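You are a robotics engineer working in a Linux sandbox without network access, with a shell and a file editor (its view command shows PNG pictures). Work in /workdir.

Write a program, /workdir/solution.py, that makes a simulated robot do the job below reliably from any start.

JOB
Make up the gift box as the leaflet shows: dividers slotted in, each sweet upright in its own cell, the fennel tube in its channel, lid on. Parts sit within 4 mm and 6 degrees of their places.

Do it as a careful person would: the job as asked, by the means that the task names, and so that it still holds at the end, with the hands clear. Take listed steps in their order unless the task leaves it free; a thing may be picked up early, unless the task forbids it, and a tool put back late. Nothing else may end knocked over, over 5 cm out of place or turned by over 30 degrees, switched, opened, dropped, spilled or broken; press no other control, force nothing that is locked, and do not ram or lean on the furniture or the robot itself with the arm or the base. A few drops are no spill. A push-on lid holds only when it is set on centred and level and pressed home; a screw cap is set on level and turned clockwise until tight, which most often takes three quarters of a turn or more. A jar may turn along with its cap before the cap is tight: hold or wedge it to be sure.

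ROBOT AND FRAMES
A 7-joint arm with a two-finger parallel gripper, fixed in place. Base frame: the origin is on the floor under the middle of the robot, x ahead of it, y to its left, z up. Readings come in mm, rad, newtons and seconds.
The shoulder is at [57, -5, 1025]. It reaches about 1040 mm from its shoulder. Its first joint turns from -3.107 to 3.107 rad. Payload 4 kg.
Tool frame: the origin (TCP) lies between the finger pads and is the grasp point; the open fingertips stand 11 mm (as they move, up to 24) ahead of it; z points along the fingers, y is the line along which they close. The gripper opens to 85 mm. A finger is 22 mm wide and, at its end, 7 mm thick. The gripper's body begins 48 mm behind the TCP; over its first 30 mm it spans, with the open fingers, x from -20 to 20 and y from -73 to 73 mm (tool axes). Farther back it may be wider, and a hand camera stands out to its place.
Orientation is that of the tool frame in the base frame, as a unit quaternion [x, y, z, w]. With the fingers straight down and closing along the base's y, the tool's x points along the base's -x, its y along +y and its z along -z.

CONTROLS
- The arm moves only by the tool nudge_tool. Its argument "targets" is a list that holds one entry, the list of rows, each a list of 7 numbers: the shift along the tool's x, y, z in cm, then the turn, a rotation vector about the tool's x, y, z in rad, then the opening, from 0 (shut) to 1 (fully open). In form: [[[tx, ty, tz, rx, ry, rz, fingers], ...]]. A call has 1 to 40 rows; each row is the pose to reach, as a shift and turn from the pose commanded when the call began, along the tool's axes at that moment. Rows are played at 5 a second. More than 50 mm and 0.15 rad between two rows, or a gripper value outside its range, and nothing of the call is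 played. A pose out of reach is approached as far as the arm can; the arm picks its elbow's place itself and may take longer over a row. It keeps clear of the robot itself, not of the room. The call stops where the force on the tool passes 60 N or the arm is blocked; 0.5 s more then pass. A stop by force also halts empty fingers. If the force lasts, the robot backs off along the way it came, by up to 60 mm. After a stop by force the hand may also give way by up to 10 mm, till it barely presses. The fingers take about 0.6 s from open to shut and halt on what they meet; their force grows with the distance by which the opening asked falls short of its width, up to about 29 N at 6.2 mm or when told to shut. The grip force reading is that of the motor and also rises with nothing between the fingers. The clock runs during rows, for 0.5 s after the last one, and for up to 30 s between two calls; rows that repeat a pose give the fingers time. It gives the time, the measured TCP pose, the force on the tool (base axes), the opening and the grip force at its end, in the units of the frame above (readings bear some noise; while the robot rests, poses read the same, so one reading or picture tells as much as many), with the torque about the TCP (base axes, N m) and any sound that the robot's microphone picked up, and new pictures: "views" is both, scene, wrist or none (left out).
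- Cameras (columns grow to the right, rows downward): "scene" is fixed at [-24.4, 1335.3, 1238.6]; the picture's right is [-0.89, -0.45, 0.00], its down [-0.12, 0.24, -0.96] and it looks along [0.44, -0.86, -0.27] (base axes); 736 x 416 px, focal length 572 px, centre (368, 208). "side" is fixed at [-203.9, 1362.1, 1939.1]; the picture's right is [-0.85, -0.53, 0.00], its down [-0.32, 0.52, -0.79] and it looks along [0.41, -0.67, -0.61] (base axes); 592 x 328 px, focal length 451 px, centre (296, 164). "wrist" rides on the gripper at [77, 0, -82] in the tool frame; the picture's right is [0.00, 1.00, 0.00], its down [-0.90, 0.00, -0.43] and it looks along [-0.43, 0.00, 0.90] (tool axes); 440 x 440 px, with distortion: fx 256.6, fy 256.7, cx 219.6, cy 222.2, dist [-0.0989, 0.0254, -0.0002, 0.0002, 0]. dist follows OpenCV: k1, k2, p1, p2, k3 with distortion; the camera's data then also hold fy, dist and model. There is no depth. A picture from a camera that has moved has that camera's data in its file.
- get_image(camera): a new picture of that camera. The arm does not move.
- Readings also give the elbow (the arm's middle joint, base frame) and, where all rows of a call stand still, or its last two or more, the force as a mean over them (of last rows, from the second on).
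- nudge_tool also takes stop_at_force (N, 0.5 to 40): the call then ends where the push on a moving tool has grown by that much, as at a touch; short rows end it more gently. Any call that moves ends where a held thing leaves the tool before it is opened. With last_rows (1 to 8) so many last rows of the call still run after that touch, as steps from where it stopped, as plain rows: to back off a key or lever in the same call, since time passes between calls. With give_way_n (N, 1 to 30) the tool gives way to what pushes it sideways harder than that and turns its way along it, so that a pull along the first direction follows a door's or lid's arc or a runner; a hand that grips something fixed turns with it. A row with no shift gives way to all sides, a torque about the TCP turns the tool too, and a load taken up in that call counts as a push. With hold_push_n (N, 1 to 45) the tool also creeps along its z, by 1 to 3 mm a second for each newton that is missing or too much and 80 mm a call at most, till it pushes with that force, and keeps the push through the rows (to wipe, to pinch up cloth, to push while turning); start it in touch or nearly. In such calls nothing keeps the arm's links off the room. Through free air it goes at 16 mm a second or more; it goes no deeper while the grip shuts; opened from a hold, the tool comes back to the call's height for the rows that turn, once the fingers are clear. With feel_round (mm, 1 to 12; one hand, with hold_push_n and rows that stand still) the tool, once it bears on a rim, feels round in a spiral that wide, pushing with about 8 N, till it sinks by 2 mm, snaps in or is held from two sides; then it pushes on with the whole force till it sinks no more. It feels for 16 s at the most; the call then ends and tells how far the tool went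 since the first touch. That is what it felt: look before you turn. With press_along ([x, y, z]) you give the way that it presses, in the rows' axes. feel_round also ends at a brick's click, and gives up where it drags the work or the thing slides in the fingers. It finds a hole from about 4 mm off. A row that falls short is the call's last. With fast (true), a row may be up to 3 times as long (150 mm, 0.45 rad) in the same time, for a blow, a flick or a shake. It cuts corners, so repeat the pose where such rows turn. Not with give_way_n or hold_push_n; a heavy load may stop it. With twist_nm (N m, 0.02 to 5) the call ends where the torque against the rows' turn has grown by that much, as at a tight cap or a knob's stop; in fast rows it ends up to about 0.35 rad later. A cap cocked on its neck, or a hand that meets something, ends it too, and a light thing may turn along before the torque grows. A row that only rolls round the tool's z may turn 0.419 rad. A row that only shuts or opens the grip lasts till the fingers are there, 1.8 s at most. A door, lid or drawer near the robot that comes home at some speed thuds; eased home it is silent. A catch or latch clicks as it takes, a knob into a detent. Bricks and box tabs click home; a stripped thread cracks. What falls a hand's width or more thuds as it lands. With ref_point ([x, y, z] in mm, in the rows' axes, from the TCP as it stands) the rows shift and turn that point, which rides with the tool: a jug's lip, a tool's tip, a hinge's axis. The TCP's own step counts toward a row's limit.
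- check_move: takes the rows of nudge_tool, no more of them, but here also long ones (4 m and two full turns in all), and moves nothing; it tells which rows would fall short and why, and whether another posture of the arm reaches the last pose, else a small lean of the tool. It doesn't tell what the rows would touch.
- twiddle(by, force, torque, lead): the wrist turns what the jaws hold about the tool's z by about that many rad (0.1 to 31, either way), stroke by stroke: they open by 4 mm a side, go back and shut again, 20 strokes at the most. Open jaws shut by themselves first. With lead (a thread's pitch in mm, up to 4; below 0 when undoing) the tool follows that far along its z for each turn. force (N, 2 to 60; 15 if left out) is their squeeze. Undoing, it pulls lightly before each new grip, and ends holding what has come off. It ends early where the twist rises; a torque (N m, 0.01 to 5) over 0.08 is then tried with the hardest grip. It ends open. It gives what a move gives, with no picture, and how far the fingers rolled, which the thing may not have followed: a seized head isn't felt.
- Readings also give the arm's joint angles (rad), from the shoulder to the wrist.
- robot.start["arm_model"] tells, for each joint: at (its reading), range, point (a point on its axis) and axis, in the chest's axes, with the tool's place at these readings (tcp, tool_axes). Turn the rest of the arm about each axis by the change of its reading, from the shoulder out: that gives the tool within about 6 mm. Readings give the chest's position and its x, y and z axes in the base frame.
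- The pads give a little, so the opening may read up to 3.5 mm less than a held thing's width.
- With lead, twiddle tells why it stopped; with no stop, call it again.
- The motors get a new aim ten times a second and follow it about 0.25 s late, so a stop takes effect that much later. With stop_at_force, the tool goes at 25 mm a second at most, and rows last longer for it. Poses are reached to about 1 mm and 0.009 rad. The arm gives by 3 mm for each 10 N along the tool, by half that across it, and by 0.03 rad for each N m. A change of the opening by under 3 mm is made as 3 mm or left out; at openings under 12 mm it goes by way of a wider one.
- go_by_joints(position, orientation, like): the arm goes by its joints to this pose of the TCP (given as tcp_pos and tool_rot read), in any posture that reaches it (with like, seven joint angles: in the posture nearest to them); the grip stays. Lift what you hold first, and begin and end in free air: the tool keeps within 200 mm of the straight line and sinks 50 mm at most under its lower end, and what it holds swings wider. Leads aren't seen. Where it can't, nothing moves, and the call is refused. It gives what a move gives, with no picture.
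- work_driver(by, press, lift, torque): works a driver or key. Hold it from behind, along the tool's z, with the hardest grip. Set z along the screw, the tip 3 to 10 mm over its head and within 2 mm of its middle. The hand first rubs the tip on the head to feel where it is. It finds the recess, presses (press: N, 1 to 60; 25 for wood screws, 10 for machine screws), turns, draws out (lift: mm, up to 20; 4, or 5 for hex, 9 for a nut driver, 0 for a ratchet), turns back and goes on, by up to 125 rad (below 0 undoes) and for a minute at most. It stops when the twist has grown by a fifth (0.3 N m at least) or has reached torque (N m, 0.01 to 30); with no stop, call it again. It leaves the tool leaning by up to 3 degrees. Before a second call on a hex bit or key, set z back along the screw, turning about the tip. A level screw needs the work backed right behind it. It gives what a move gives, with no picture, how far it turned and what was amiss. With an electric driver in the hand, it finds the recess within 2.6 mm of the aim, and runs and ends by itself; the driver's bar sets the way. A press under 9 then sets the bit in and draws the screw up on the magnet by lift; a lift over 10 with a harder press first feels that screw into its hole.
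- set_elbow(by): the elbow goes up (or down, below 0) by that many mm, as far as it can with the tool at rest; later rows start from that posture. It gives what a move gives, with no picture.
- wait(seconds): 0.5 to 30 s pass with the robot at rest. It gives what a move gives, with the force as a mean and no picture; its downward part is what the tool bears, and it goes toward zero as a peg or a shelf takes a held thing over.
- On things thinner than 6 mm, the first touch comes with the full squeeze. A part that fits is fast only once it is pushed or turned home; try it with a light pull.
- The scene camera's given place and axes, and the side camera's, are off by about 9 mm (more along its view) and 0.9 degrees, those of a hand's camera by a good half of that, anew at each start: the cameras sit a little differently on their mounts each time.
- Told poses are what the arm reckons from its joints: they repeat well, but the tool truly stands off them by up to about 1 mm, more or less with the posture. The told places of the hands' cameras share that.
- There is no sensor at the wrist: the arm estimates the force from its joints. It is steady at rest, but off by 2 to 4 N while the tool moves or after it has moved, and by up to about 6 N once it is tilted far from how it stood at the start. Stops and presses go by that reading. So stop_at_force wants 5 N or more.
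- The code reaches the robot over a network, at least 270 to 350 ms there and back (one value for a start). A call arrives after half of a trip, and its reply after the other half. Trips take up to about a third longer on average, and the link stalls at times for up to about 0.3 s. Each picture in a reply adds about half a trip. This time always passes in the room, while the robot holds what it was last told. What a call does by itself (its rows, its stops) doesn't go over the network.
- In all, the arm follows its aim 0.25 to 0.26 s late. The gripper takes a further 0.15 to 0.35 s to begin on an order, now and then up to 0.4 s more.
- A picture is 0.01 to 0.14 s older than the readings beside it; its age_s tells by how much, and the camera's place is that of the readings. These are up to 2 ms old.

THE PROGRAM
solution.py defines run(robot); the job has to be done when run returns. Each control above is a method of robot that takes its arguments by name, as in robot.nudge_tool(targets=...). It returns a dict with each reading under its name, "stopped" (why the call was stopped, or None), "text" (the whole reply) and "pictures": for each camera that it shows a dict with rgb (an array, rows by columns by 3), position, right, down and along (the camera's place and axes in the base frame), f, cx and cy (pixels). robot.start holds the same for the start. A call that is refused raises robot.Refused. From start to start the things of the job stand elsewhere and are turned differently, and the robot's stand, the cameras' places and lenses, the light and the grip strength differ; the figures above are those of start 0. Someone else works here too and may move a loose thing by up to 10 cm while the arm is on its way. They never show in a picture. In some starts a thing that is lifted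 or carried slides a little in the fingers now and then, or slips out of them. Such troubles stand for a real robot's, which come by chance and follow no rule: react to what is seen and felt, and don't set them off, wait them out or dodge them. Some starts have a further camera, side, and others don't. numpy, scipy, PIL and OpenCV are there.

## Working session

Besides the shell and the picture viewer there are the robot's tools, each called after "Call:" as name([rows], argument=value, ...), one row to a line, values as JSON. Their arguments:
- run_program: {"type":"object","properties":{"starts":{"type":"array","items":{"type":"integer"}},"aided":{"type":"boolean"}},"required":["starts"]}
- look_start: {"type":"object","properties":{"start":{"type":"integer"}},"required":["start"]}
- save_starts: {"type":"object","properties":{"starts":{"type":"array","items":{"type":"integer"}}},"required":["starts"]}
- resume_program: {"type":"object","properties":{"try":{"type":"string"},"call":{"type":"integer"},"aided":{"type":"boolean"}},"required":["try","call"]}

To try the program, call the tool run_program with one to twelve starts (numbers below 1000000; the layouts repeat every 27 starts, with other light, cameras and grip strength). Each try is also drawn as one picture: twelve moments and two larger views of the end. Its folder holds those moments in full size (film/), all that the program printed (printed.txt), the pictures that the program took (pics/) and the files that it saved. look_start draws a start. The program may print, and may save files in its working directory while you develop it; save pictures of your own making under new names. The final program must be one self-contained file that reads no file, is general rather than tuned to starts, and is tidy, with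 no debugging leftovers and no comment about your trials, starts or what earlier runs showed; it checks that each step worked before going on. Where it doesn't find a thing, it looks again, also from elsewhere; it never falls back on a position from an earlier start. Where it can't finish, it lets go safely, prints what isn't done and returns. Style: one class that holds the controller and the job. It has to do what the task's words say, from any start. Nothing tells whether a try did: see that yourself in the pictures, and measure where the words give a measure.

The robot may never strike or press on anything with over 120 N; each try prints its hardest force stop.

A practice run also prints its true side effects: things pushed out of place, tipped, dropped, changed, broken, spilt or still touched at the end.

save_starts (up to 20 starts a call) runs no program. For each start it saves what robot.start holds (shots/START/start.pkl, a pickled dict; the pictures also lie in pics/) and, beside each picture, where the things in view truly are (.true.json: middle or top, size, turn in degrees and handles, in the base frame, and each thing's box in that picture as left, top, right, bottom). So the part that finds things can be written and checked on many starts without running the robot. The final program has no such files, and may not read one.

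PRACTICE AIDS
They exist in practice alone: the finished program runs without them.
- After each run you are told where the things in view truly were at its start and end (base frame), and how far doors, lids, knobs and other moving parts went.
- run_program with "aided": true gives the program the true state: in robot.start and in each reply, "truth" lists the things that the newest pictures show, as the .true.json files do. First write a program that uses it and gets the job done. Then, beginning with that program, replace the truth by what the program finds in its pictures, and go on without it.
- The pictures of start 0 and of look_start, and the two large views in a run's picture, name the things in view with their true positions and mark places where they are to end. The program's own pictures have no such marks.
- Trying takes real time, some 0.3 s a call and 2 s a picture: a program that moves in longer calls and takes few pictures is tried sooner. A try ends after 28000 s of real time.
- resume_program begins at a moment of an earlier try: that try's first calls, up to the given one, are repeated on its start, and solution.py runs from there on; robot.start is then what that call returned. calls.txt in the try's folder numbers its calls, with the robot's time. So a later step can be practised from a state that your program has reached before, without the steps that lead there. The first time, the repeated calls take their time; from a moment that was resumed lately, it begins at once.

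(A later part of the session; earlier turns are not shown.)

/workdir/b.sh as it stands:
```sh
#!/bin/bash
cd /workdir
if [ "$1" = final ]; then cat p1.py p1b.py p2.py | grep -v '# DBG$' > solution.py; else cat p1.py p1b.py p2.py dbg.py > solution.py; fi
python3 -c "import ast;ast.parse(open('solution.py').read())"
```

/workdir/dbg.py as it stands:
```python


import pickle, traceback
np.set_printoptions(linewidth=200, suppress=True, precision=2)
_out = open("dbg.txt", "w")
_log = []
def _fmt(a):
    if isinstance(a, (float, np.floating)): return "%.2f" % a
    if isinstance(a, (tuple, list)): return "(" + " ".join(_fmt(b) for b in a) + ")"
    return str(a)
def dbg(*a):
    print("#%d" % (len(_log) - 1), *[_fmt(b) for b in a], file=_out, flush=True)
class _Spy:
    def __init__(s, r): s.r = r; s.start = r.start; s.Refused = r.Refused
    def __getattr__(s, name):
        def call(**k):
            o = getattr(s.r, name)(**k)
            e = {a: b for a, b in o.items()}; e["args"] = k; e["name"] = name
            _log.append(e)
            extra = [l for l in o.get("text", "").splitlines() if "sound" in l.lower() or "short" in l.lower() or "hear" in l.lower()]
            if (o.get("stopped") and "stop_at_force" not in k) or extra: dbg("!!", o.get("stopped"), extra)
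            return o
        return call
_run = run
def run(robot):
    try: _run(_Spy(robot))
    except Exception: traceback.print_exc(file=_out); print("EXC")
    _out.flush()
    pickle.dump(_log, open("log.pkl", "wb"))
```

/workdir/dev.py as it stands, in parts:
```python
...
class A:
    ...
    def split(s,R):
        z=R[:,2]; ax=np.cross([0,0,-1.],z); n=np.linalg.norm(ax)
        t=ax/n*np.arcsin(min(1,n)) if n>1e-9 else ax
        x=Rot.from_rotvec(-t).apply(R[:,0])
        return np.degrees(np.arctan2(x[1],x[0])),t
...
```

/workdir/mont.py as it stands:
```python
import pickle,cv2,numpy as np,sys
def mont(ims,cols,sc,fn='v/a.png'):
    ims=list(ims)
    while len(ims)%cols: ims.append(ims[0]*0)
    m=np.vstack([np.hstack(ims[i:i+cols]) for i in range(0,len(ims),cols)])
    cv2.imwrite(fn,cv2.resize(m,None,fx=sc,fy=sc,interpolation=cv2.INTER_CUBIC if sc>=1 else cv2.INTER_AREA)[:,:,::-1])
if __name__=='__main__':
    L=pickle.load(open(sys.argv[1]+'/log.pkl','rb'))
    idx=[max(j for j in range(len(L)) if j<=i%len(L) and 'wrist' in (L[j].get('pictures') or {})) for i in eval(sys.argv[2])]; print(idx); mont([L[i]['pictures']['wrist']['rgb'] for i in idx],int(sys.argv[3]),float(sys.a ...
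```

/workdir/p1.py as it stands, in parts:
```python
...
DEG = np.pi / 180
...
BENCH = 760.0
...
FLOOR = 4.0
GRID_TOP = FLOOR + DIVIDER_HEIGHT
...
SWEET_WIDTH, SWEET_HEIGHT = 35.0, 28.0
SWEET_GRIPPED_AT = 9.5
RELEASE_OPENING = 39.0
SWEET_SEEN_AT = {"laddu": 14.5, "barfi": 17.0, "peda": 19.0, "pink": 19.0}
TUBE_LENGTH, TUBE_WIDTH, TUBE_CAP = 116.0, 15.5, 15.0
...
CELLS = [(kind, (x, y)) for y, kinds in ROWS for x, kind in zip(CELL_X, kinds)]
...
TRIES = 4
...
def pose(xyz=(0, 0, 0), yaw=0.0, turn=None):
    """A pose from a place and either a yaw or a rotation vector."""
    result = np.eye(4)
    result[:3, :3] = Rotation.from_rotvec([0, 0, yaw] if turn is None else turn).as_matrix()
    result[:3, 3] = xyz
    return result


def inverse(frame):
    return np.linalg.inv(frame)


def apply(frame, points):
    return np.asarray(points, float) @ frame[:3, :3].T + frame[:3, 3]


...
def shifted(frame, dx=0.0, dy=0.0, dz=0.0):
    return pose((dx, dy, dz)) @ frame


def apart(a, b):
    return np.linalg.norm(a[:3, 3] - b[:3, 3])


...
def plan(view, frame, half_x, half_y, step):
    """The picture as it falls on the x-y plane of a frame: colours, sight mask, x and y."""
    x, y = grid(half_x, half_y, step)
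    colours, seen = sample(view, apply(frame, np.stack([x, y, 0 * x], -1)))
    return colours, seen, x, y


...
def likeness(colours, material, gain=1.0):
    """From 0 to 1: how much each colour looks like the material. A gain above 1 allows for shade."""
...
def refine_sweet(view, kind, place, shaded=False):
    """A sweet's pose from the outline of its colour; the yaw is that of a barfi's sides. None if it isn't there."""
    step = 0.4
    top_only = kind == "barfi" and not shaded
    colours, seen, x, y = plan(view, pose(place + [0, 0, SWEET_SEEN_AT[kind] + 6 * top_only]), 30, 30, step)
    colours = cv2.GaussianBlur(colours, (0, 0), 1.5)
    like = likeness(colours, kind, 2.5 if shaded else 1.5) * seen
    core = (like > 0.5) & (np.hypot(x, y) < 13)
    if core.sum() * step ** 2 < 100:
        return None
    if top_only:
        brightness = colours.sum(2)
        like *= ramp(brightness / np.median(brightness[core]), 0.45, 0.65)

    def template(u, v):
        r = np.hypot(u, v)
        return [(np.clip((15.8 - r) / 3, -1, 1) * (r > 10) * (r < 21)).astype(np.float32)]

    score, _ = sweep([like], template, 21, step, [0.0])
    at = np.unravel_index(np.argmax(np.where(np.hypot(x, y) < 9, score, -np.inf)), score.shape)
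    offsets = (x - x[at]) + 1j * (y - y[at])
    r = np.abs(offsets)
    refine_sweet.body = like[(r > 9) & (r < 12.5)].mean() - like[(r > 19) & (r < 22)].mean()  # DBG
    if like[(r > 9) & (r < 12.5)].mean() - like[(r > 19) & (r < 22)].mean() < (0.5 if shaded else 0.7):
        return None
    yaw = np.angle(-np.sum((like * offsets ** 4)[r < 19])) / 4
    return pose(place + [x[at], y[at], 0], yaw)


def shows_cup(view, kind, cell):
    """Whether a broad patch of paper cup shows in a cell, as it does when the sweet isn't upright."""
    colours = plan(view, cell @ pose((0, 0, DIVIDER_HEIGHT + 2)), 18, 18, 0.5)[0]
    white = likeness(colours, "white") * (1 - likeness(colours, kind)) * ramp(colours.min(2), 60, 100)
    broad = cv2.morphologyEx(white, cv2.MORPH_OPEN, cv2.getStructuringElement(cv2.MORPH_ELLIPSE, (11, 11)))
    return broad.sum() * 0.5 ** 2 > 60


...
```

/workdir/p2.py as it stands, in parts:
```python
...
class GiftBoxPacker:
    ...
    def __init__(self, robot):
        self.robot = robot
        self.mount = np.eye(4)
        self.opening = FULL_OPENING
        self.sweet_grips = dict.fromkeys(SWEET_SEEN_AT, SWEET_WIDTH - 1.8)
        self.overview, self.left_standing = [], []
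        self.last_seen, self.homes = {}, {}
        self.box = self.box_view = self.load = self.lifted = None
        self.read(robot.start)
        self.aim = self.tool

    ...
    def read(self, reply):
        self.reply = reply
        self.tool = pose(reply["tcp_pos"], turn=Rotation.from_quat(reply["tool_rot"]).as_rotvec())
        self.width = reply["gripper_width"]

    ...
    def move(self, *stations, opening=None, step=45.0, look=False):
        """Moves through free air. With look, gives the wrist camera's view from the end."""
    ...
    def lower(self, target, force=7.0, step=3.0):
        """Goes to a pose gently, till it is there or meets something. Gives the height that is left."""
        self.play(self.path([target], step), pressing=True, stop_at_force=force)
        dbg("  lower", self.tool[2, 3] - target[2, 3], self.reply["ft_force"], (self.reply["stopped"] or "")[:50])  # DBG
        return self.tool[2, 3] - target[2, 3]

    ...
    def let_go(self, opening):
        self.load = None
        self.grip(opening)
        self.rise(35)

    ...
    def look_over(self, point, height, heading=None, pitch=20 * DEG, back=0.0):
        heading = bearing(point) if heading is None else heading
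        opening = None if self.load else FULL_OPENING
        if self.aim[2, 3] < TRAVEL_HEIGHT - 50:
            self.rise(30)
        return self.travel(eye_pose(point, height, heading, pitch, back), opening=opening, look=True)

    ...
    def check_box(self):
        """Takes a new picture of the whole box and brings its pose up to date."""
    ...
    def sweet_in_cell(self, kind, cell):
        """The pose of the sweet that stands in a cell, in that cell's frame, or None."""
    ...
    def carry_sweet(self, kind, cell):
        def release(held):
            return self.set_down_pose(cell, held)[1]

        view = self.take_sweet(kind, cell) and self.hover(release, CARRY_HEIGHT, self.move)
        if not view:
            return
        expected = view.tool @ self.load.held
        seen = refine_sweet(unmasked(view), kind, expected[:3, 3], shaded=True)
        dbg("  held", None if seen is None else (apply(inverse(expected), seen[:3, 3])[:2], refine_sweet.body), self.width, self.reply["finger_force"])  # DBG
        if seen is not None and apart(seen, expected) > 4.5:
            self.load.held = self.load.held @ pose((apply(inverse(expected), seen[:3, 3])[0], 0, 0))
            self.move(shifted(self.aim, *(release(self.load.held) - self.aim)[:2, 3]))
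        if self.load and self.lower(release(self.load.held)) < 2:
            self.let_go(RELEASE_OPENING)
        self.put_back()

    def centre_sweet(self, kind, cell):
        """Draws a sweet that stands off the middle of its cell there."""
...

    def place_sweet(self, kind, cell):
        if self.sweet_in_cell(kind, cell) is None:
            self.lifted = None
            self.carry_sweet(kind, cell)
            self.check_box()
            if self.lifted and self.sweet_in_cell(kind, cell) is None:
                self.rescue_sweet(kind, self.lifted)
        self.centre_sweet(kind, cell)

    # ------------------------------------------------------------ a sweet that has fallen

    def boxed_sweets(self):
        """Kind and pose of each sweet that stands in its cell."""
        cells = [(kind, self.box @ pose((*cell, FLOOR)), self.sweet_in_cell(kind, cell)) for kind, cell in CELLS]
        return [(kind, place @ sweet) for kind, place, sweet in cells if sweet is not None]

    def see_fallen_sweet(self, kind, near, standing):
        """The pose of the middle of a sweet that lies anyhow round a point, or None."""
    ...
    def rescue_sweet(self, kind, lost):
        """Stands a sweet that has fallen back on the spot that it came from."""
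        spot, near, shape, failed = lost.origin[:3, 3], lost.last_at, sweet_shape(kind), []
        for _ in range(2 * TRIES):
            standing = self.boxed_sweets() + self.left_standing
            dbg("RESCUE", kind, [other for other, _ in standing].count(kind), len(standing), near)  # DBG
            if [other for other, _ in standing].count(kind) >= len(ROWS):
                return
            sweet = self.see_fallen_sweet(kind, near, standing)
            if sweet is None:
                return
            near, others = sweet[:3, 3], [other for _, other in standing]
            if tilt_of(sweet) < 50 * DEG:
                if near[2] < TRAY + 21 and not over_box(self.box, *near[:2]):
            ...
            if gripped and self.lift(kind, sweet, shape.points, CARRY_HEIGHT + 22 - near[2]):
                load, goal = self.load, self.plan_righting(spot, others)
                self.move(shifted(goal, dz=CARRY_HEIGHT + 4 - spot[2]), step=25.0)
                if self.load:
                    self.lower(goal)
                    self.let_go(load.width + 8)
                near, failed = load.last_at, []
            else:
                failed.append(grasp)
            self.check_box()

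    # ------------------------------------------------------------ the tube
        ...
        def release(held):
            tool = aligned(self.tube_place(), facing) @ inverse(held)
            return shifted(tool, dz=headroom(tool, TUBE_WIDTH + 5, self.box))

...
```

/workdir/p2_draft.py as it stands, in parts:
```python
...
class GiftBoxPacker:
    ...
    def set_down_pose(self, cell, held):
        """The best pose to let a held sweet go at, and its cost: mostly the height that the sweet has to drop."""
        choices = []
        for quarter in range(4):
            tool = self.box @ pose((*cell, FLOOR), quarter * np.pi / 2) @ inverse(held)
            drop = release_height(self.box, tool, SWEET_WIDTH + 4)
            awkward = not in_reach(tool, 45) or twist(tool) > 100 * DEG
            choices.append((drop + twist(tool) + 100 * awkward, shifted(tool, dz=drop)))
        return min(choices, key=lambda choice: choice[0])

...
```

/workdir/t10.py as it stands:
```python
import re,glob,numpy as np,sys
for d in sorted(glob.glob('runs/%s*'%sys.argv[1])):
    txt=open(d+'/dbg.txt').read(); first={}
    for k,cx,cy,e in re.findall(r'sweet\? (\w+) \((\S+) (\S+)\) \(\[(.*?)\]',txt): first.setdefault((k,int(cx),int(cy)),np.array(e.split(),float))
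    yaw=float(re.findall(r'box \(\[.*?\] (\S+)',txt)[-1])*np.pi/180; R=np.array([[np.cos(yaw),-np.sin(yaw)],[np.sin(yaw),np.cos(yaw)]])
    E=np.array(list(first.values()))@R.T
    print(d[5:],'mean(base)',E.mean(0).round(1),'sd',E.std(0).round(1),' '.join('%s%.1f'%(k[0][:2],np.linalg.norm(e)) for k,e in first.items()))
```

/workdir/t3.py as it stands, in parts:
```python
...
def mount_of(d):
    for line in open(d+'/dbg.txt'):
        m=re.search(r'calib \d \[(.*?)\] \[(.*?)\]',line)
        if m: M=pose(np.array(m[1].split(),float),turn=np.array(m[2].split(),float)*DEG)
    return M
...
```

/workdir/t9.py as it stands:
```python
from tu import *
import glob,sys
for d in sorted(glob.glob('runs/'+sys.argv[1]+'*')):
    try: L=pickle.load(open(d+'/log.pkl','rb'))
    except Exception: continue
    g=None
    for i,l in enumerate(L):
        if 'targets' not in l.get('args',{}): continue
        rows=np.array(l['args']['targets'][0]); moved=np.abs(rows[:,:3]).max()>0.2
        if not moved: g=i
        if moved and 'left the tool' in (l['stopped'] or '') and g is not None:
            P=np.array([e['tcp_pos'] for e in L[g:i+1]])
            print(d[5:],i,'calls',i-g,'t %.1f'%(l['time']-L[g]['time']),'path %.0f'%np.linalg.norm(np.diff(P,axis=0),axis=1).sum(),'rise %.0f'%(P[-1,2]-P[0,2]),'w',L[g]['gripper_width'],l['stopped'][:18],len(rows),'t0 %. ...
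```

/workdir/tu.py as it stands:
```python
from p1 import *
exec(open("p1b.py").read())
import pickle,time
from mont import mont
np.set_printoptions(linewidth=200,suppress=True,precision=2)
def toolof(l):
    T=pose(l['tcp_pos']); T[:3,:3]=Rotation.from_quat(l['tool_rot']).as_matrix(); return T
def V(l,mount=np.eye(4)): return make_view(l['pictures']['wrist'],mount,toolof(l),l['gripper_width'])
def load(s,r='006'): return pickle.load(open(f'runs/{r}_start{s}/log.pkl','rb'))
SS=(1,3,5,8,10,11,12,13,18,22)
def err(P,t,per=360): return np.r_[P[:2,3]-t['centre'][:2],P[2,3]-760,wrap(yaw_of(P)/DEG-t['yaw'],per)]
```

```bash
cd /workdir && tail -32 runs/022_start14/dbg.txt | head -22 | cut -c1-130; cat t3.py | head -30; cat t8.py
```

```text
#365   sweet? laddu (-69 35) ([ 0.29 -0.49] 0.00 0.85)
#365   sweet? laddu (-69 35) ([ 0.29 -0.49] 0.00 0.85)
#365   sweet? pink (-69 -11) ([-0.2  -0.78] 0.00 1.00)
#365   sweet? pink (-69 -11) ([-0.2  -0.78] 0.00 1.00)
#365   sweet? barfi (-23 35) ([0.01 1.65] 0.74 1.00)
#365   sweet? barfi (-23 35) ([0.01 1.65] 0.74 1.00)
#366 find peda 0.00 [ 555.05 -123.94] 0.00
#370 find peda 0.00 [601.76 171.54] 0.00
#374 find peda 0.00 [672.46  82.25] 0.00
#378 find peda 0.00 [572.06 262.04] 0.00
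Traceback (most recent call last):
  File "solution.py", line 1635, in run
    step()
    ~~~~^^
  File "solution.py", line 1624, in fill_cells
    self.achieve(self.place_sweet, self.sweet_is_in, kind, cell)
    ~~~~~~~~~~~~^^^^^^^^^^^^^^^^^^^^^^^^^^^^^^^^^^^^^^^^^^^^^^^^
  File "solution.py", line 1604, in achieve
    attempt(*which)
    ~~~~~~~^^^^^^^^
  File "solution.py", line 1298, in place_sweet
    self.carry_sweet(kind, cell)
from tu import *
exec(open('p1b.py').read())
import re,sys
NAME={'orange laddu':'laddu','pistachio barfi':'barfi','brown peda':'peda'}
def mount_of(d):
    for line in open(d+'/dbg.txt'):
        m=re.search(r'calib \d \[(.*?)\] \[(.*?)\]',line)
        if m: M=pose(np.array(m[1].split(),float),turn=np.array(m[2].split(),float)*DEG)
    return M
def draw(view,shape,P):
    im=view.rgb.astype(np.uint8).copy(); pts=apply(P,shape.points); n=shape.areas@P[:3,:3].T
    vis=n@(view.camera[:3,3]-P[:3,3])>0
    c=project(view,P[:3,3]).astype(int)
    im=cv2.resize(im,None,fx=2,fy=2)
    for q,m in zip(project(view,pts[vis]),shape.materials[vis]): cv2.circle(im,tuple((2*q+.5).astype(int)),1,(0,0,255) if m=='white' else (255,255,0),-1)
    im=np.pad(im,((90,90),(90,90),(0,0))); c=np.clip(2*c,0,879)
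    return im[c[1]:c[1]+180,c[0]:c[0]+180]
if __name__=='__main__':
  ims=[]
  for r,s in [('013',2),('014',4)]:
    d=f'runs/{r}_start{s}'; L=load(s,r); M=mount_of(d); kind=None
    for line in open(d+'/dbg.txt'):
        if line.split()[1]=='sweet': kind=line.split()[2]
        if 'VIEWS' in line:
            i=int(line.split()[0][1:]); c=np.array(line.split('[')[1].split(']')[0].split(),float)
            vs=[V(L[j],M) for j in (i-2,i-1,i)]; t0=time.time()
            sc,P=fit_sweet(vs,kind,c,55)
            T=min((t for t in L[i]['truth'] if NAME.get(t['name'])==kind),key=lambda t:np.linalg.norm(P[:3,3]-t['centre']),default=None)
            print(s,i,kind,'%.2f'%sc,'tilt %d'%(tilt_of(P)/DEG),T and (T['tilt'],P[:3,3]-T['centre']),'%.1fs'%(time.time()-t0))
            ims.append(draw(vs[1],sweet_shape(kind),P))
from t3 import *
import glob
def cup_shown(view, sweet):
    colours, _, x, y = plan(view, sweet @ pose((0, 0, 22)), 18, 18, 0.5)
    white = likeness(colours, "white") * (1 - likeness(colours, k))*ramp(colours.min(2),60,100)
    return cv2.morphologyEx(white, cv2.MORPH_OPEN, cv2.getStructuringElement(cv2.MORPH_ELLIPSE, (11, 11))).sum() / 4
out=[]
for d in sorted(glob.glob('runs/01[1-7]*')+glob.glob('runs/009*')):
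    try: M=mount_of(d); txt=open(d+'/dbg.txt').read()
    except Exception: continue
    L=pickle.load(open(d+'/log.pkl','rb'))
    for i,p,yw,n in re.findall(r'#(\d+) +box \(\[(.*?)\] (\S+) (\d+)\)',txt):
        l=L[int(i)]
        if l['gripper_width']<80 or 'wrist' not in (l.get('pictures') or {}): continue
        v=V(l,M); B=pose((*np.array(p.split(),float)[:2],BENCH),float(yw)*DEG)
        for k,c in CELLS:
            P=B@pose((*c,FLOOR))
            if refine_sweet(v,k,P[:3,3]) is not None:
                out.append((cup_shown(v,P),d[5:],int(i),k,c,plan(v,P@pose((0,0,22)),24,24,0.5)[0]))
out.sort(key=lambda e:-e[0]); print(len(out)); seen=set(); ims=[]
for e in out:
    if (e[1],e[4]) in seen: continue
    seen.add((e[1],e[4])); im=np.clip(e[5],0,255).astype(np.uint8); cv2.putText(im,'%d'%e[0],(2,12),0,0.45,(255,255,0)); ims.append(im)
    if len(ims)>=20: break
print([round(e[0]) for e in out if e[1]=='017_start2' and e[4]==(-23,-57)])
mont(ims,10,1.0)

print([round(e[0]) for e in out[38:60]])
```

```bash
cd /workdir && cat > t13.py <<'E'
from t3 import *
d='runs/022_start14'; M=mount_of(d); txt=open(d+'/dbg.txt').read(); L=pickle.load(open(d+'/log.pkl','rb')); ims=[]
for i,p,yw,n in re.findall(r'#(\d+) +box \(\[(.*?)\] (\S+) (\d+)\)',txt)[-5:]:
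    l=L[int(i)]
    if l['gripper_width']<80: continue
    v=V(l,M); B=pose((*np.array(p.split(),float)[:2],BENCH),float(yw)*DEG)
    for k,c in CELLS:
        if k!='peda': continue
        P=B@pose((*c,FLOOR)); refine_sweet.body=-1
        r=refine_sweet(v,k,P[:3,3]); print(i,c,r is not None,refine_sweet.body,shows_cup(v,k,P))
        col=plan(v,P@pose((0,0,19)),30,30,0.4)[0]; ims.append(np.clip(col*1.8,0,255).astype(np.uint8)); ims.append(np.dstack([likeness(cv2.GaussianBlur(col,(0,0),1.5),k,1.5)*255]*3).astype(np.uint8))
mont(ims,6,1.0)
E
python3 t13.py
```

```text
334 (23, 35) True 0.8667936 False
334 (69, -11) True 0.9424531 False
334 (-69, -57) True 0.7454216 False
353 (23, 35) True 0.903287 False
353 (69, -11) True 0.91647446 False
353 (-69, -57) True 0.79296714 False
364 (23, 35) True 0.9125969 False
364 (69, -11) True 0.90114844 False
364 (-69, -57) False 0.68229175 False
```

View /workdir/v/a.png

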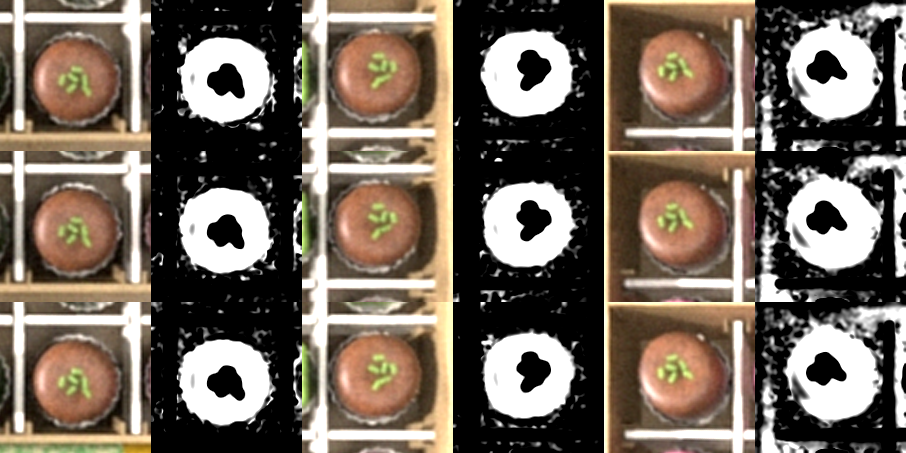

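```bash
cd /workdir && cat > t14.py <<'E'
from t3 import *
import glob,collections
st=collections.defaultdict(list)
for d in sorted(glob.glob('runs/011*')+glob.glob('runs/009*')+glob.glob('runs/02[24]*')):
    try: M=mount_of(d); txt=open(d+'/dbg.txt').read()
    except Exception: continue
    L=pickle.load(open(d+'/log.pkl','rb')); first={}
    for i,cx,cy in re.findall(r'#(\d+) +sweet\? \w+ \((\S+) (\S+)\) \(\[',txt): first.setdefault((int(cx),int(cy)),int(i))
    if not first: continue
    for i,p,yw,n in re.findall(r'#(\d+) +box \(\[(.*?)\] (\S+) (\d+)\)',txt):
        l=L[int(i)]
        if l['gripper_width']<80 or 'wrist' not in (l.get('pictures') or {}): continue
        v=V(l,M); B=pose((*np.array(p.split(),float)[:2],BENCH),float(yw)*DEG)
        for k,c in CELLS:
            refine_sweet.body=-1; refine_sweet(v,k,apply(B,(*c,FLOOR)))
            st[k,int(i)>=first.get(c,9999)].append((round(float(refine_sweet.body),2),d[5:],int(i),c))
for (k,f),v in sorted(st.items()):
    v.sort(reverse=not f); print(k,f,len(v),v[:5] if k=='peda' else [e[0] for e in v[:8]])
E
python3 t14.py
```

```text
barfi False 300 [-1.0, -1.0, -1.0, -1.0, -1.0, -1.0, -1.0, -1.0]
barfi True 210 [0.95, 0.95, 0.95, 0.95, 0.96, 0.96, 0.96, 0.96]
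laddu False 249 [-1.0, -1.0, -1.0, -1.0, -1.0, -1.0, -1.0, -1.0]
laddu True 261 [0.81, 0.82, 0.82, 0.82, 0.82, 0.82, 0.82, 0.82]
peda False 279 [(-1.0, '024_start16', 123, (23, 35)), (-1.0, '024_start16', 112, (23, 35)), (-1.0, '024_start16', 100, (23, 35)), (-1.0, '024_start16', 89, (69, -11)), (-1.0, '024_start16', 89, (23, 35))]
peda True 231 [(0.68, '022_start14', 364, (-69, -57)), (0.75, '022_start14', 211, (-69, -57)), (0.75, '022_start14', 334, (-69, -57)), (0.76, '022_start14', 252, (-69, -57)), (0.77, '022_start14', 228, (-69, -57))]
pink False 265 [-1.0, -1.0, -1.0, -1.0, -1.0, -1.0, -1.0, -1.0]
pink True 245 [0.62, 0.62, 0.98, 0.98, 0.99, 0.99, 0.99, 0.99]
```

```bash
cd /workdir && python3 - <<'E'
s=open('p1.py').read()
s=s.replace("like[(r > 19) & (r < 22)].mean() < (0.5 if shaded else 0.7):","like[(r > 19) & (r < 22)].mean() < 0.5:")
s=s.replace("RELEASE_OPENING = 39.0\n","")
open('p1.py','w').write(s)
s=open('p2.py').read()
s=s.replace("RELEASE_OPENING","SWEET_WIDTH + 4")
old=s[s.index("        if seen is not None and apart(seen, expected) > 4.5:"):s.index("        if self.load and self.lower(release(self.load.held)) < 2:\n            self.let_go(SWEET_WIDTH + 4)")]
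new='''        if seen is not None:
            # Small offsets are partly the picture's own error; across the fingers there can't be a large one.
            along, across, _ = apply(inverse(expected), seen[:3, 3])
            along = along if abs(along) > 3.5 else 0.4 * along
            self.load.held = self.load.held @ pose((along, np.clip(0.8 * across, -1, 1), 0))
            self.move(shifted(self.aim, *(release(self.load.held) - self.aim)[:2, 3], dz=-8))
'''
s=s.replace(old,new)
old=s[s.index("    def place_sweet(self"):s.index("    # ------------------------------------------------------------ a sweet that has fallen")]
new='''    def cell_is_filled(self, kind, cell):
        """Whether the sweet stands in its cell. Where one that should be there doesn't show, looks again."""
        if cell in self.served and self.sweet_in_cell(kind, cell) is None:
            self.check_box()
            if self.sweet_in_cell(kind, cell) is None:
                self.box_view = self.look_over(apply(self.box, (*cell, GRID_TOP)), 170)
        return self.sweet_in_cell(kind, cell) is not None

    def place_sweet(self, kind, cell):
        if not self.cell_is_filled(kind, cell):
            self.lifted = None
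            self.carry_sweet(kind, cell)
            self.check_box()
            if self.lifted and not self.cell_is_filled(kind, cell):
                self.rescue_sweet(kind, self.lifted)
        self.centre_sweet(kind, cell)

'''
s=s.replace(old,new)
s=s.replace("""            self.let_go(SWEET_WIDTH + 4)
""","""            self.let_go(SWEET_WIDTH + 4)
            self.served.add(cell)
""")
s=s.replace("""        self.last_seen, self.homes = {}, {}
""","""        self.last_seen, self.homes, self.served = {}, {}, set()
""")
s=s.replace("""        for _ in range(2 * TRIES):
            standing = self.boxed_sweets()""","""        for _ in range(2 * TRIES):
            self.check_box()
            standing = self.boxed_sweets()""")
s=s.replace("""                failed.append(grasp)
            self.check_box()
""","""                failed.append(grasp)
""")
open('p2.py','w').write(s)
E
./b.sh; grep -nE "^#[0-9]+ sweet " runs/022_start14/dbg.txt | head -1
```

```text
60:#85 sweet laddu [ 450.85 -125.74  764.  ] 10 -25.21 12.00 0.97 0.97
```

Call:
run_program(starts=[14,19,20,21,24,25,26], aided=true)

```text
start 14: the program ran to its end; ended at 816 s after 338 calls; force stops 0; side effects: none; picture: runs/025_start14/film.png
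truly, at the start (base frame, mm): open gift box middle [592.0, 106.0, 777.0], turned 104.0 degrees; long divider middle [524.0, 353.0, 778.0], turned -1.0 degrees; long divider middle [523.0, 328.0, 778.0], turned -1.0 degrees; short divider middle [523.0, 303.0, 778.0], turned -1.0 degrees; short divider middle [523.0, 278.0, 778.0], turned -1.0 degrees; short divider middle [523.0, 253.0, 778.0], turned -1.0 degrees; gift box lid middle [489.0, 533.0, 785.0], turned 93.0 degrees; orange laddu middle [450.0, -126.0, 778.0], turned -88.0 degrees; orange laddu middle [452.0, -190.0, 778.0], turned -88.0 degrees; orange laddu middle [454.0, -254.0, 778.0], turned -88.0 degrees; pistachio barfi middle [502.0, -125.0, 778.0], turned -88.0 degrees; pistachio barfi middle [504.0, -189.0, 778.0], turned -88.0 degrees; pistachio barfi middle [506.0, -253.0, 778.0], turned -88.0 degrees; brown peda middle [554.0, -123.0, 778.0], turned -88.0 degrees; brown peda middle [556.0, -187.0, 778.0], turned -88.0 degrees; brown peda middle [558.0, -251.0, 778.0], turned -88.0 degrees
truly, at the end (base frame, mm): open gift box middle [593.0, 105.0, 777.0], turned 104.0 degrees; long divider middle [581.0, 102.0, 774.0], turned -76.0 degrees; long divider middle [626.0, 114.0, 774.0], turned -76.0 degrees; short divider middle [604.0, 108.0, 774.0], turned 15.0 degrees; short divider middle [615.0, 64.0, 774.0], turned 14.0 degrees; short divider middle [592.0, 153.0, 774.0], turned 14.0 degrees; gift box lid middle [593.0, 106.0, 797.0], turned 104.0 degrees; orange laddu middle [578.0, 31.0, 778.0], turned -143.0 degrees; orange laddu middle [609.0, 86.0, 778.0], turned -58.0 degrees; orange laddu middle [642.0, 143.0, 778.0], turned -36.0 degrees; pistachio barfi middle [630.0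, 187.0, 778.0], turned -78.0 degrees; pistachio barfi middle [597.0, 131.0, 778.0], turned -75.0 degrees; pistachio barfi middle [564.0, 75.0, 778.0], turned -75.0 degrees; brown peda middle [663.0, 53.0, 778.0], turned -61.0 degrees; brown peda middle [553.0, 118.0, 778.0], turned -42.0 degrees; brown peda middle [585.0, 175.0, 778.0], turned 51.0 degrees
The gift box is made up.

start 19: the program ran to its end; ended at 863 s after 358 calls; force stops 0; side effects: none; picture: runs/025_start19/film.png
truly, at the start (base frame, mm): open gift box middle [630.0, 67.0, 777.0], turned 100.0 degrees; long divider middle [570.0, 320.0, 778.0], turned 0.0 degrees; long divider middle [570.0, 295.0, 778.0], turned 0.0 degrees; short divider middle [570.0, 270.0, 778.0], turned 0.0 degrees; short divider middle [570.0, 245.0, 778.0], turned 0.0 degrees; short divider middle [570.0, 220.0, 778.0], turned 0.0 degrees; gift box lid middle [608.0, 448.0, 786.0], turned -13.0 degrees; orange laddu middle [496.0, -132.0, 778.0], turned -82.0 degrees; orange laddu middle [505.0, -195.0, 778.0], turned -82.0 degrees; orange laddu middle [514.0, -259.0, 778.0], turned -82.0 degrees; pistachio barfi middle [548.0, -125.0, 778.0], turned -82.0 degrees; pistachio barfi middle [557.0, -188.0, 778.0], turned -82.0 degrees; pistachio barfi middle [566.0, -252.0, 778.0], turned -82.0 degrees; brown peda middle [599.0, -118.0, 778.0], turned -82.0 degrees; brown peda middle [608.0, -181.0, 778.0], turned -82.0 degrees; brown peda middle [617.0, -244.0, 778.0], turned -82.0 degrees
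truly, at the end (base frame, mm): open gift box middle [631.0, 67.0, 777.0], turned 101.0 degrees; long divider middle [664.0, 74.0, 774.0], turned -79.0 degrees; long divider middle [619.0, 65.0, 774.0], turned -80.0 degrees; short divider middle [634.0, 114.0, 774.0], turned 11.0 degrees; short divider middle [650.0, 24.0, 774.0], turned 11.0 degrees; short divider middle [642.0, 69.0, 774.0], turned 11.0 degrees; gift box lid middle [632.0, 67.0, 797.0], turned -79.0 degrees; orange laddu middle [611.0, -6.0, 778.0], turned -150.0 degrees; orange laddu middle [645.0, 48.0, 778.0], turned -50.0 degrees; orange laddu middle [682.0, 101.0, 778.0], turned -48.0 degrees; pistachio barfi middle [601.0, 39.0, 778.0], turned -79.0 degrees; pistachio barfi middle [637.0, 92.0, 778.0], turned -79.0 degrees; pistachio barfi middle [675.0, 145.0, 778.0], turned -80.0 degrees; brown peda middle [629.0, 135.0, 778.0], turned 38.0 degrees; brown peda middle [698.0, 10.0, 778.0], turned -53.0 degrees; brown peda middle [592.0, 84.0, 778.0], turned -46.0 degrees
The gift box is made up.

start 20: the program ran to its end; ended at 790 s after 322 calls; force stops 0; side effects: none; picture: runs/025_start20/film.png
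truly, at the start (base frame, mm): open gift box middle [587.0, 50.0, 777.0], turned 17.0 degrees; long divider middle [565.0, 319.0, 778.0], turned -1.0 degrees; long divider middle [564.0, 294.0, 778.0], turned -1.0 degrees; short divider middle [564.0, 270.0, 778.0], turned -1.0 degrees; short divider middle [563.0, 245.0, 778.0], turned -1.0 degrees; short divider middle [563.0, 220.0, 778.0], turned -1.0 degrees; gift box lid middle [585.0, 462.0, 786.0], turned 82.0 degrees; orange laddu middle [511.0, -146.0, 778.0], turned -95.0 degrees; orange laddu middle [505.0, -210.0, 778.0], turned -95.0 degrees; orange laddu middle [500.0, -273.0, 778.0], turned -95.0 degrees; pistachio barfi middle [563.0, -150.0, 778.0], turned -95.0 degrees; pistachio barfi middle [557.0, -214.0, 778.0], turned -95.0 degrees; pistachio barfi middle [552.0, -278.0, 778.0], turned -95.0 degrees; brown peda middle [614.0, -155.0, 778.0], turned -95.0 degrees; brown peda middle [609.0, -218.0, 778.0], turned -95.0 degrees; brown peda middle [603.0, -282.0, 778.0], turned -95.0 degrees
truly, at the end (base frame, mm): open gift box middle [588.0, 50.0, 777.0], turned 17.0 degrees; long divider middle [584.0, 62.0, 774.0], turned 17.0 degrees; long divider middle [597.0, 18.0, 774.0], turned 17.0 degrees; short divider middle [591.0, 40.0, 774.0], turned -73.0 degrees; short divider middle [547.0, 27.0, 774.0], turned -73.0 degrees; short divider middle [635.0, 53.0, 774.0], turned -73.0 degrees; gift box lid middle [588.0, 51.0, 797.0], turned 17.0 degrees; orange laddu middle [627.0, 2.0, 778.0], turned -150.0 degrees; orange laddu middle [568.0, 34.0, 778.0], turned -60.0 degrees; orange laddu middle [511.0, 64.0, 778.0], turned -55.0 degrees; pistachio barfi middle [670.0, 15.0, 778.0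], turned -73.0 degrees; pistachio barfi middle [612.0, 46.0, 778.0], turned -73.0 degrees; pistachio barfi middle [554.0, 77.0, 778.0], turned -73.0 degrees; brown peda middle [601.0, 91.0, 778.0], turned -63.0 degrees; brown peda middle [657.0, 61.0, 778.0], turned -60.0 degrees; brown peda middle [538.0, -24.0, 778.0], turned -54.0 degrees
The gift box is made up.

start 21: the program ran to its end; ended at 385 s after 159 calls; force stops 0; side effects: none; picture: runs/025_start21/film.png
truly, at the start (base frame, mm): open gift box middle [595.0, 83.0, 777.0], turned -42.0 degrees; long divider middle [629.0, 355.0, 778.0], turned 3.0 degrees; long divider middle [630.0, 330.0, 778.0], turned 3.0 degrees; short divider middle [631.0, 305.0, 778.0], turned 3.0 degrees; short divider middle [632.0, 280.0, 778.0], turned 3.0 degrees; short divider middle [634.0, 255.0, 778.0], turned 3.0 degrees; gift box lid middle [623.0, 478.0, 786.0], turned -87.0 degrees; orange laddu middle [507.0, -122.0, 778.0], turned -93.0 degrees; orange laddu middle [503.0, -186.0, 778.0], turned -93.0 degrees; orange laddu middle [499.0, -250.0, 778.0], turned -93.0 degrees; pistachio barfi middle [558.0, -125.0, 778.0], turned -93.0 degrees; pistachio barfi middle [555.0, -189.0, 778.0], turned -93.0 degrees; pistachio barfi middle [551.0, -253.0, 778.0], turned -93.0 degrees; brown peda middle [610.0, -128.0, 778.0], turned -93.0 degrees; brown peda middle [607.0, -192.0, 778.0], turned -93.0 degrees; brown peda middle [603.0, -256.0, 778.0], turned -93.0 degrees
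truly, at the end (base frame, mm): open gift box middle [594.0, 83.0, 777.0], turned -42.0 degrees; long divider middle [602.0, 92.0, 774.0], turned -42.0 degrees; long divider middle [571.0, 58.0, 774.0], turned -42.0 degrees; short divider middle [630.0, 304.0, 778.0], turned 3.0 degrees; short divider middle [552.0, 107.0, 774.0], turned 48.0 degrees; short divider middle [634.0, 254.0, 778.0], turned 3.0 degrees; gift box lid middle [623.0, 477.0, 786.0], turned -87.0 degrees; orange laddu middle [507.0, -122.0, 778.0], turned -93.0 degrees; orange laddu middle [503.0, -186.0, 778.0], turned -93.0 degrees; orange laddu middle [499.0, -250.0, 778.0], turned -93.0 degrees; pistachio barfi middle [558.0, -125.0, 778.0], turned -93.0 degrees; pistachio barfi middle [555.0, -189.0, 778.0], turned -93.0 degrees; pistachio barfi middle [551.0, -253.0, 778.0], turned -93.0 degrees; brown peda middle [610.0, -128.0, 778.0], turned -93.0 degrees; brown peda middle [607.0, -192.0, 778.0], turned -93.0 degrees; brown peda middle [603.0, -256.0, 778.0], turned -93.0 degrees
Stopped: several tries failed. Not done: slotting in the dividers; putting the sweets in their cells; laying the fennel tube in its channel; checking the sweets once more; putting the lid on.

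start 24: the program ran to its end; ended at 182 s after 53 calls; force stops 0; side effects: none; picture: runs/025_start24/film.png
truly, at the start (base frame, mm): open gift box middle [697.0, 95.0, 777.0], turned 141.0 degrees; long divider middle [682.0, 355.0, 778.0], turned 0.0 degrees; long divider middle [682.0, 330.0, 778.0], turned 0.0 degrees; short divider middle [682.0, 305.0, 778.0], turned 0.0 degrees; short divider middle [682.0, 280.0, 778.0], turned 0.0 degrees; short divider middle [682.0, 255.0, 778.0], turned 0.0 degrees; gift box lid middle [681.0, 478.0, 786.0], turned -90.0 degrees; orange laddu middle [602.0, -106.0, 778.0], turned -90.0 degrees; orange laddu middle [602.0, -170.0, 778.0], turned -90.0 degrees; orange laddu middle [602.0, -234.0, 778.0], turned -90.0 degrees; pistachio barfi middle [654.0, -106.0, 778.0], turned -90.0 degrees; pistachio barfi middle [654.0, -170.0, 778.0], turned -90.0 degrees; pistachio barfi middle [654.0, -234.0, 778.0], turned -90.0 degrees; brown peda middle [706.0, -106.0, 778.0], turned -90.0 degrees; brown peda middle [706.0, -170.0, 778.0], turned -90.0 degrees; brown peda middle [706.0, -234.0, 778.0], turned -90.0 degrees
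truly, at the end (base frame, mm): open gift box middle [697.0, 95.0, 777.0], turned 141.0 degrees; long divider middle [695.0, 122.0, 782.0], turned -36.0 degrees; long divider middle [689.0, 85.0, 774.0], turned -39.0 degrees; short divider middle [682.0, 304.0, 778.0], turned 0.0 degrees; short divider middle [682.0, 279.0, 778.0], turned 0.0 degrees; short divider middle [682.0, 254.0, 778.0], turned 0.0 degrees; gift box lid middle [681.0, 478.0, 786.0], turned -90.0 degrees; orange laddu middle [602.0, -106.0, 778.0], turned -90.0 degrees; orange laddu middle [602.0, -170.0, 778.0], turned -90.0 degrees; orange laddu middle [602.0, -234.0, 778.0], turned -90.0 degrees; pistachio barfi middle [654.0, -106.0, 778.0], turned -90.0 degrees; pistachio barfi middle [654.0, -170.0, 778.0], turned -90.0 degrees; pistachio barfi middle [654.0, -234.0, 778.0], turned -90.0 degrees; brown peda middle [706.0, -106.0, 778.0], turned -90.0 degrees; brown peda middle [706.0, -170.0, 778.0], turned -90.0 degrees; brown peda middle [706.0, -234.0, 778.0], turned -90.0 degrees
Stopped: no divider was found. Not done: slotting in the dividers; putting the sweets in their cells; laying the fennel tube in its channel; checking the sweets once more; putting the lid on.

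start 25: the program ran to its end; ended at 714 s after 283 calls; force stops 0; side effects: none; picture: runs/025_start25/film.png
truly, at the start (base frame, mm): open gift box middle [600.0, 192.0, 777.0], turned -160.0 degrees; long divider middle [570.0, 470.0, 778.0], turned 0.0 degrees; long divider middle [570.0, 445.0, 778.0], turned 0.0 degrees; short divider middle [570.0, 420.0, 778.0], turned 0.0 degrees; short divider middle [570.0, 395.0, 778.0], turned 0.0 degrees; short divider middle [570.0, 370.0, 778.0], turned 0.0 degrees; gift box lid middle [584.0, 625.0, 786.0], turned 77.0 degrees; orange laddu middle [491.0, -5.0, 778.0], turned -87.0 degrees; orange laddu middle [494.0, -69.0, 778.0], turned -87.0 degrees; orange laddu middle [498.0, -133.0, 778.0], turned -87.0 degrees; pistachio barfi middle [543.0, -3.0, 778.0], turned -87.0 degrees; pistachio barfi middle [546.0, -67.0, 778.0], turned -87.0 degrees; pistachio barfi middle [550.0, -130.0, 778.0], turned -87.0 degrees; brown peda middle [595.0, 0.0, 778.0], turned -87.0 degrees; brown peda middle [598.0, -64.0, 778.0], turned -87.0 degrees; brown peda middle [601.0, -128.0, 778.0], turned -87.0 degrees
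truly, at the end (base frame, mm): open gift box middle [600.0, 192.0, 777.0], turned -162.0 degrees; long divider middle [589.0, 224.0, 774.0], turned 18.0 degrees; long divider middle [603.0, 181.0, 774.0], turned 18.0 degrees; short divider middle [596.0, 202.0, 774.0], turned 108.0 degrees; short divider middle [640.0, 217.0, 774.0], turned 108.0 degrees; short divider middle [553.0, 188.0, 774.0], turned 108.0 degrees; gift box lid middle [601.0, 193.0, 797.0], turned 18.0 degrees; orange laddu middle [676.0, 181.0, 778.0], turned -73.0 degrees; orange laddu middle [617.0, 211.0, 778.0], turned -63.0 degrees; orange laddu middle [561.0, 240.0, 778.0], turned 38.0 degrees; pistachio barfi middle [516.0, 224.0, 778.0], turned -71.0 degrees; pistachio barfi middle [575.0, 195.0, 778.0], turned -69.0 degrees; pistachio barfi middle [633.0, 166.0, 778.0], turned -70.0 degrees; brown peda middle [646.0, 267.0, 778.0], turned -75.0 degrees; brown peda middle [531.0, 181.0, 778.0], turned -59.0 degrees; brown peda middle [589.0, 152.0, 778.0], turned -54.0 degrees
The gift box is made up.

start 26: the program ran to its end; ended at 768 s after 314 calls; force stops 0; side effects: none; picture: runs/025_start26/film.png
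truly, at the start (base frame, mm): open gift box middle [646.0, 106.0, 777.0], turned -14.0 degrees; long divider middle [631.0, 401.0, 778.0], turned 2.0 degrees; long divider middle [632.0, 376.0, 778.0], turned 2.0 degrees; short divider middle [632.0, 351.0, 778.0], turned 2.0 degrees; short divider middle [633.0, 326.0, 778.0], turned 2.0 degrees; short divider middle [634.0, 301.0, 778.0], turned 2.0 degrees; gift box lid middle [633.0, 549.0, 786.0], turned -175.0 degrees; orange laddu middle [542.0, -71.0, 778.0], turned -86.0 degrees; orange laddu middle [546.0, -135.0, 778.0], turned -86.0 degrees; orange laddu middle [550.0, -198.0, 778.0], turned -86.0 degrees; pistachio barfi middle [594.0, -67.0, 778.0], turned -86.0 degrees; pistachio barfi middle [598.0, -131.0, 778.0], turned -86.0 degrees; pistachio barfi middle [602.0, -195.0, 778.0], turned -86.0 degrees; brown peda middle [646.0, -64.0, 778.0], turned -86.0 degrees; brown peda middle [650.0, -128.0, 778.0], turned -86.0 degrees; brown peda middle [654.0, -192.0, 778.0], turned -86.0 degrees
truly, at the end (base frame, mm): open gift box middle [647.0, 107.0, 777.0], turned -14.0 degrees; long divider middle [649.0, 119.0, 774.0], turned -14.0 degrees; long divider middle [639.0, 74.0, 774.0], turned -14.0 degrees; short divider middle [644.0, 96.0, 774.0], turned 77.0 degrees; short divider middle [600.0, 108.0, 774.0], turned 76.0 degrees; short divider middle [689.0, 85.0, 774.0], turned 76.0 degrees; gift box lid middle [647.0, 107.0, 797.0], turned 166.0 degrees; orange laddu middle [588.0, 158.0, 778.0], turned -92.0 degrees; orange laddu middle [622.0, 104.0, 778.0], turned -84.0 degrees; orange laddu middle [655.0, 46.0, 778.0], turned 16.0 degrees; pistachio barfi middle [632.0, 147.0,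 778.0], turned -103.0 degrees; pistachio barfi middle [665.0, 91.0, 778.0], turned -103.0 degrees; pistachio barfi middle [699.0, 35.0, 778.0], turned -104.0 degrees; brown peda middle [566.0, 68.0, 778.0], turned -96.0 degrees; brown peda middle [711.0, 80.0, 778.0], turned -92.0 degrees; brown peda middle [676.0, 135.0, 778.0], turned -82.0 degrees
The gift box is made up.
```

```bash
cd /workdir && python3 t9.py 025; python3 t10.py 025 2>&1 | cut -c1-150; sed -n '/^#4[0-9] /,/^#11[0-9] /p' runs/025_start21/dbg.txt | grep -v "  box" | cut -c1-120 | head -42; echo; grep -v "  box" runs/025_start24/dbg.txt | sed -n 4,24p | cut -c1-120
```

```text
025_start24 17 calls 2 t 5.2 path 311 rise 47 w 2.4 stopped in row 14: 16 t0 67
025_start14 mean(base) [ 1.4 -0.1] sd [2.4 1.4] la1.7 pi4.0 ba0.4 pe6.3 la0.4 pe2.0 pi1.4 ba0.6 la3.4 pi1.8 pe4.0 ba4.5
025_start19 mean(base) [ 0.5 -1.5] sd [1.3 1.4] la1.7 pi3.6 ba0.8 pe3.0 la3.7 pi0.9 pe3.6 ba0.4 la2.8 pi2.6 pe1.3 ba1.3
025_start20 mean(base) [0.4 0.5] sd [1.6 1.3] pe2.0 pi0.8 la2.0 pi3.6 ba1.4 la2.9 ba1.4 pe1.7 la3.0 ba1.2 pe2.2 pi0.4
Traceback (most recent call last):
  File "/workdir/t10.py", line 6, in <module>
    E=np.array(list(first.values()))@R.T
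      ~~~~~~~~~~~~~~~~~~~~~~~~~~~~~~^~~~
ValueError: matmul: Input operand 1 has a mismatch in its core dimension 0, with gufunc signature (n?,k),(k,m?)->(n?,m?) (size 2 is different from 0)
#40 find divider 1.00 [630.67 281.38] 2.00
#41   trace ((-66.40 69.91) 1.00)
#43   lower -0.13 (0.20 -0.60 -2.20) 
#46   held ([ 0.   -1.54  0.  ] -0.34 (None 67.52) 1.00)
#47   held ([-0.    0.06  0.  ] 0.09 (None 67.81) 1.00)
#49   lower -0.20 (1.60 3.00 0.10) 
#51   lower 7.10 (0.10 2.40 -2.60) stopped in row 16: the force on the tool changed b
#55 find divider 1.00 [630.67 303.38] 2.00
#56   trace ((-67.60 68.68) 1.00)
#58   lower -0.33 (0.00 2.10 -0.60) 
#61   held ([-0.   -1.18  0.  ] 0.24 (None 67.81) 1.00)
#62   held ([-0.   -0.17  0.  ] 0.20 (None 67.81) 1.00)
#64   lower -0.00 (1.20 1.00 -1.80) 
#66   lower 26.90 (0.00 1.00 -2.00) stopped in row 7: the force on the tool changed by
#68   lower 26.00 (0.20 0.30 -0.30) stopped in row 6: the force on the tool changed by
#70   lower 26.80 (0.80 1.50 -0.40) stopped in row 6: the force on the tool changed by
#72   lower 26.90 (0.30 -0.10 -0.20) stopped in row 6: the force on the tool changed by
#74   lower 27.00 (-0.50 1.00 -1.80) stopped in row 7: the force on the tool changed by
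#77   lower 3.87 (1.40 1.00 -2.20) stopped in row 15: the force on the tool changed b
#81 find divider 1.00 [630.67 305.38] 2.00
#82   trace ((-66.58 69.66) 1.00)
#84   lower 0.07 (-0.50 1.40 -2.40) 
#87   held ([ 0.   -0.84  0.  ] 0.22 (None 67.21) 1.00)
#88   held ([ 0.    0.03 -0.  ] -0.05 (None 68.11) 1.00)
#90   lower -0.60 (-0.20 0.80 -1.30) 
#92   lower 26.60 (-0.70 1.30 -2.90) stopped in row 8: the force on the tool changed by
#94   lower 26.40 (-1.50 -0.50 0.40) stopped in row 7: the force on the tool changed by
#96   lower 26.70 (-1.00 -0.40 -0.20) stopped in row 7: the force on the tool changed by
#98   lower 26.70 (-1.50 0.50 -2.60) stopped in row 7: the force on the tool changed by
#100   lower 26.70 (-0.40 3.00 -0.50) stopped in row 7: the force on the tool changed by
#103   lower 7.87 (-2.20 0.20 -1.00) stopped in row 15: the force on the tool changed b
#107 find divider 1.00 [630.67 305.38] 2.00
#108   trace ((-67.05 69.02) 1.00)
#110   lower 0.47 (-0.20 2.50 -2.70) 

#11 find divider 0.99 [680.45 354.62] 0.00
#12   trace ((-89.84 92.53) 1.00)
#14   lower -0.43 (1.00 1.90 -0.10) 
#17 !! stopped in row 14: the held thing left the tool; the commanded pose is now the measured one ()
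#17 LOST divider [684.6  87.3 850.1] 0.00 0.00
#21 find divider 0.22 [630.91 163.8 ] 136.00
#25 find divider 0.95 [682.04 328.62] 0.00
#26   trace ((-91.18 91.24) 1.00)
#28   lower -0.53 (-0.30 1.30 -0.30) 
#31   held ([-0.   -0.22  0.  ] -0.13 (None 91.37) 1.00)
#33   lower 0.10 (1.40 1.00 -0.10) 
#35   lower 6.70 (0.80 1.10 0.50) stopped in row 16: the force on the tool changed b
#39 find divider 0.76 [678.04 304.62] 0.00
#43 find divider 0.77 [677.95 255.92] 0.00
#47 find divider 0.76 [673.84 280.03] 0.00
#51 find divider 0.76 [676.25 256.92] 0.00
Traceback (most recent call last):
  File "solution.py", line 1647, in run
    step()
    ~~~~^^
  File "solution.py", line 1628, in slot_dividers
```

```bash
cd /workdir && grep -E "box|calib" runs/025_start21/dbg.txt | cut -c1-120 | head -24; python3 mont.py runs/025_start21 "[47,54,62,88]" 4 0.9
```

```text
#3 find box 0.85 [593.   85.2] 138.00
#4 box [592.46  84.06 760.  ] -41.52 0.72 120
#9 calib 5 [ 2.8  -0.07 -9.39] [-0.1   0.07  0.25] [595.22  82.57 760.  ] -41.77 0.09
#10   box ([595.4   82.29 760.23] -41.78 116)
#17   box ([595.13  82.55 760.03] -41.75 70)
#17   box ([595.13  82.55 760.03] -41.75 70)
#24   box ([595.17  82.31 760.15] -41.70 116)
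#31   box ([595.1   82.87 759.79] -41.68 70)
#31   box ([595.1   82.87 759.79] -41.68 70)
#32   box ([595.03  82.86 759.83] -41.69 70)
#32   box ([595.03  82.86 759.83] -41.69 70)
#39   box ([595.53  82.4  760.12] -41.69 116)
#46   box ([595.33  82.17 759.94] -41.68 66)
#46   box ([595.33  82.17 759.94] -41.68 66)
#47   box ([595.3   82.03 760.18] -41.72 62)
#47   box ([595.3   82.03 760.18] -41.72 62)
#54   box ([595.46  82.53 760.  ] -41.70 116)
#61   box ([595.39  82.24 760.11] -41.70 61)
#61   box ([595.39  82.24 760.11] -41.70 61)
#62   box ([595.36  82.21 760.25] -41.72 61)
#62   box ([595.36  82.21 760.25] -41.72 61)
#80   box ([595.33  82.51 759.91] -41.64 116)
#87   box ([595.27  82.2  760.09] -41.63 63)
#87   box ([595.27  82.2  760.09] -41.63 63)
[47, 54, 62, 88]
```

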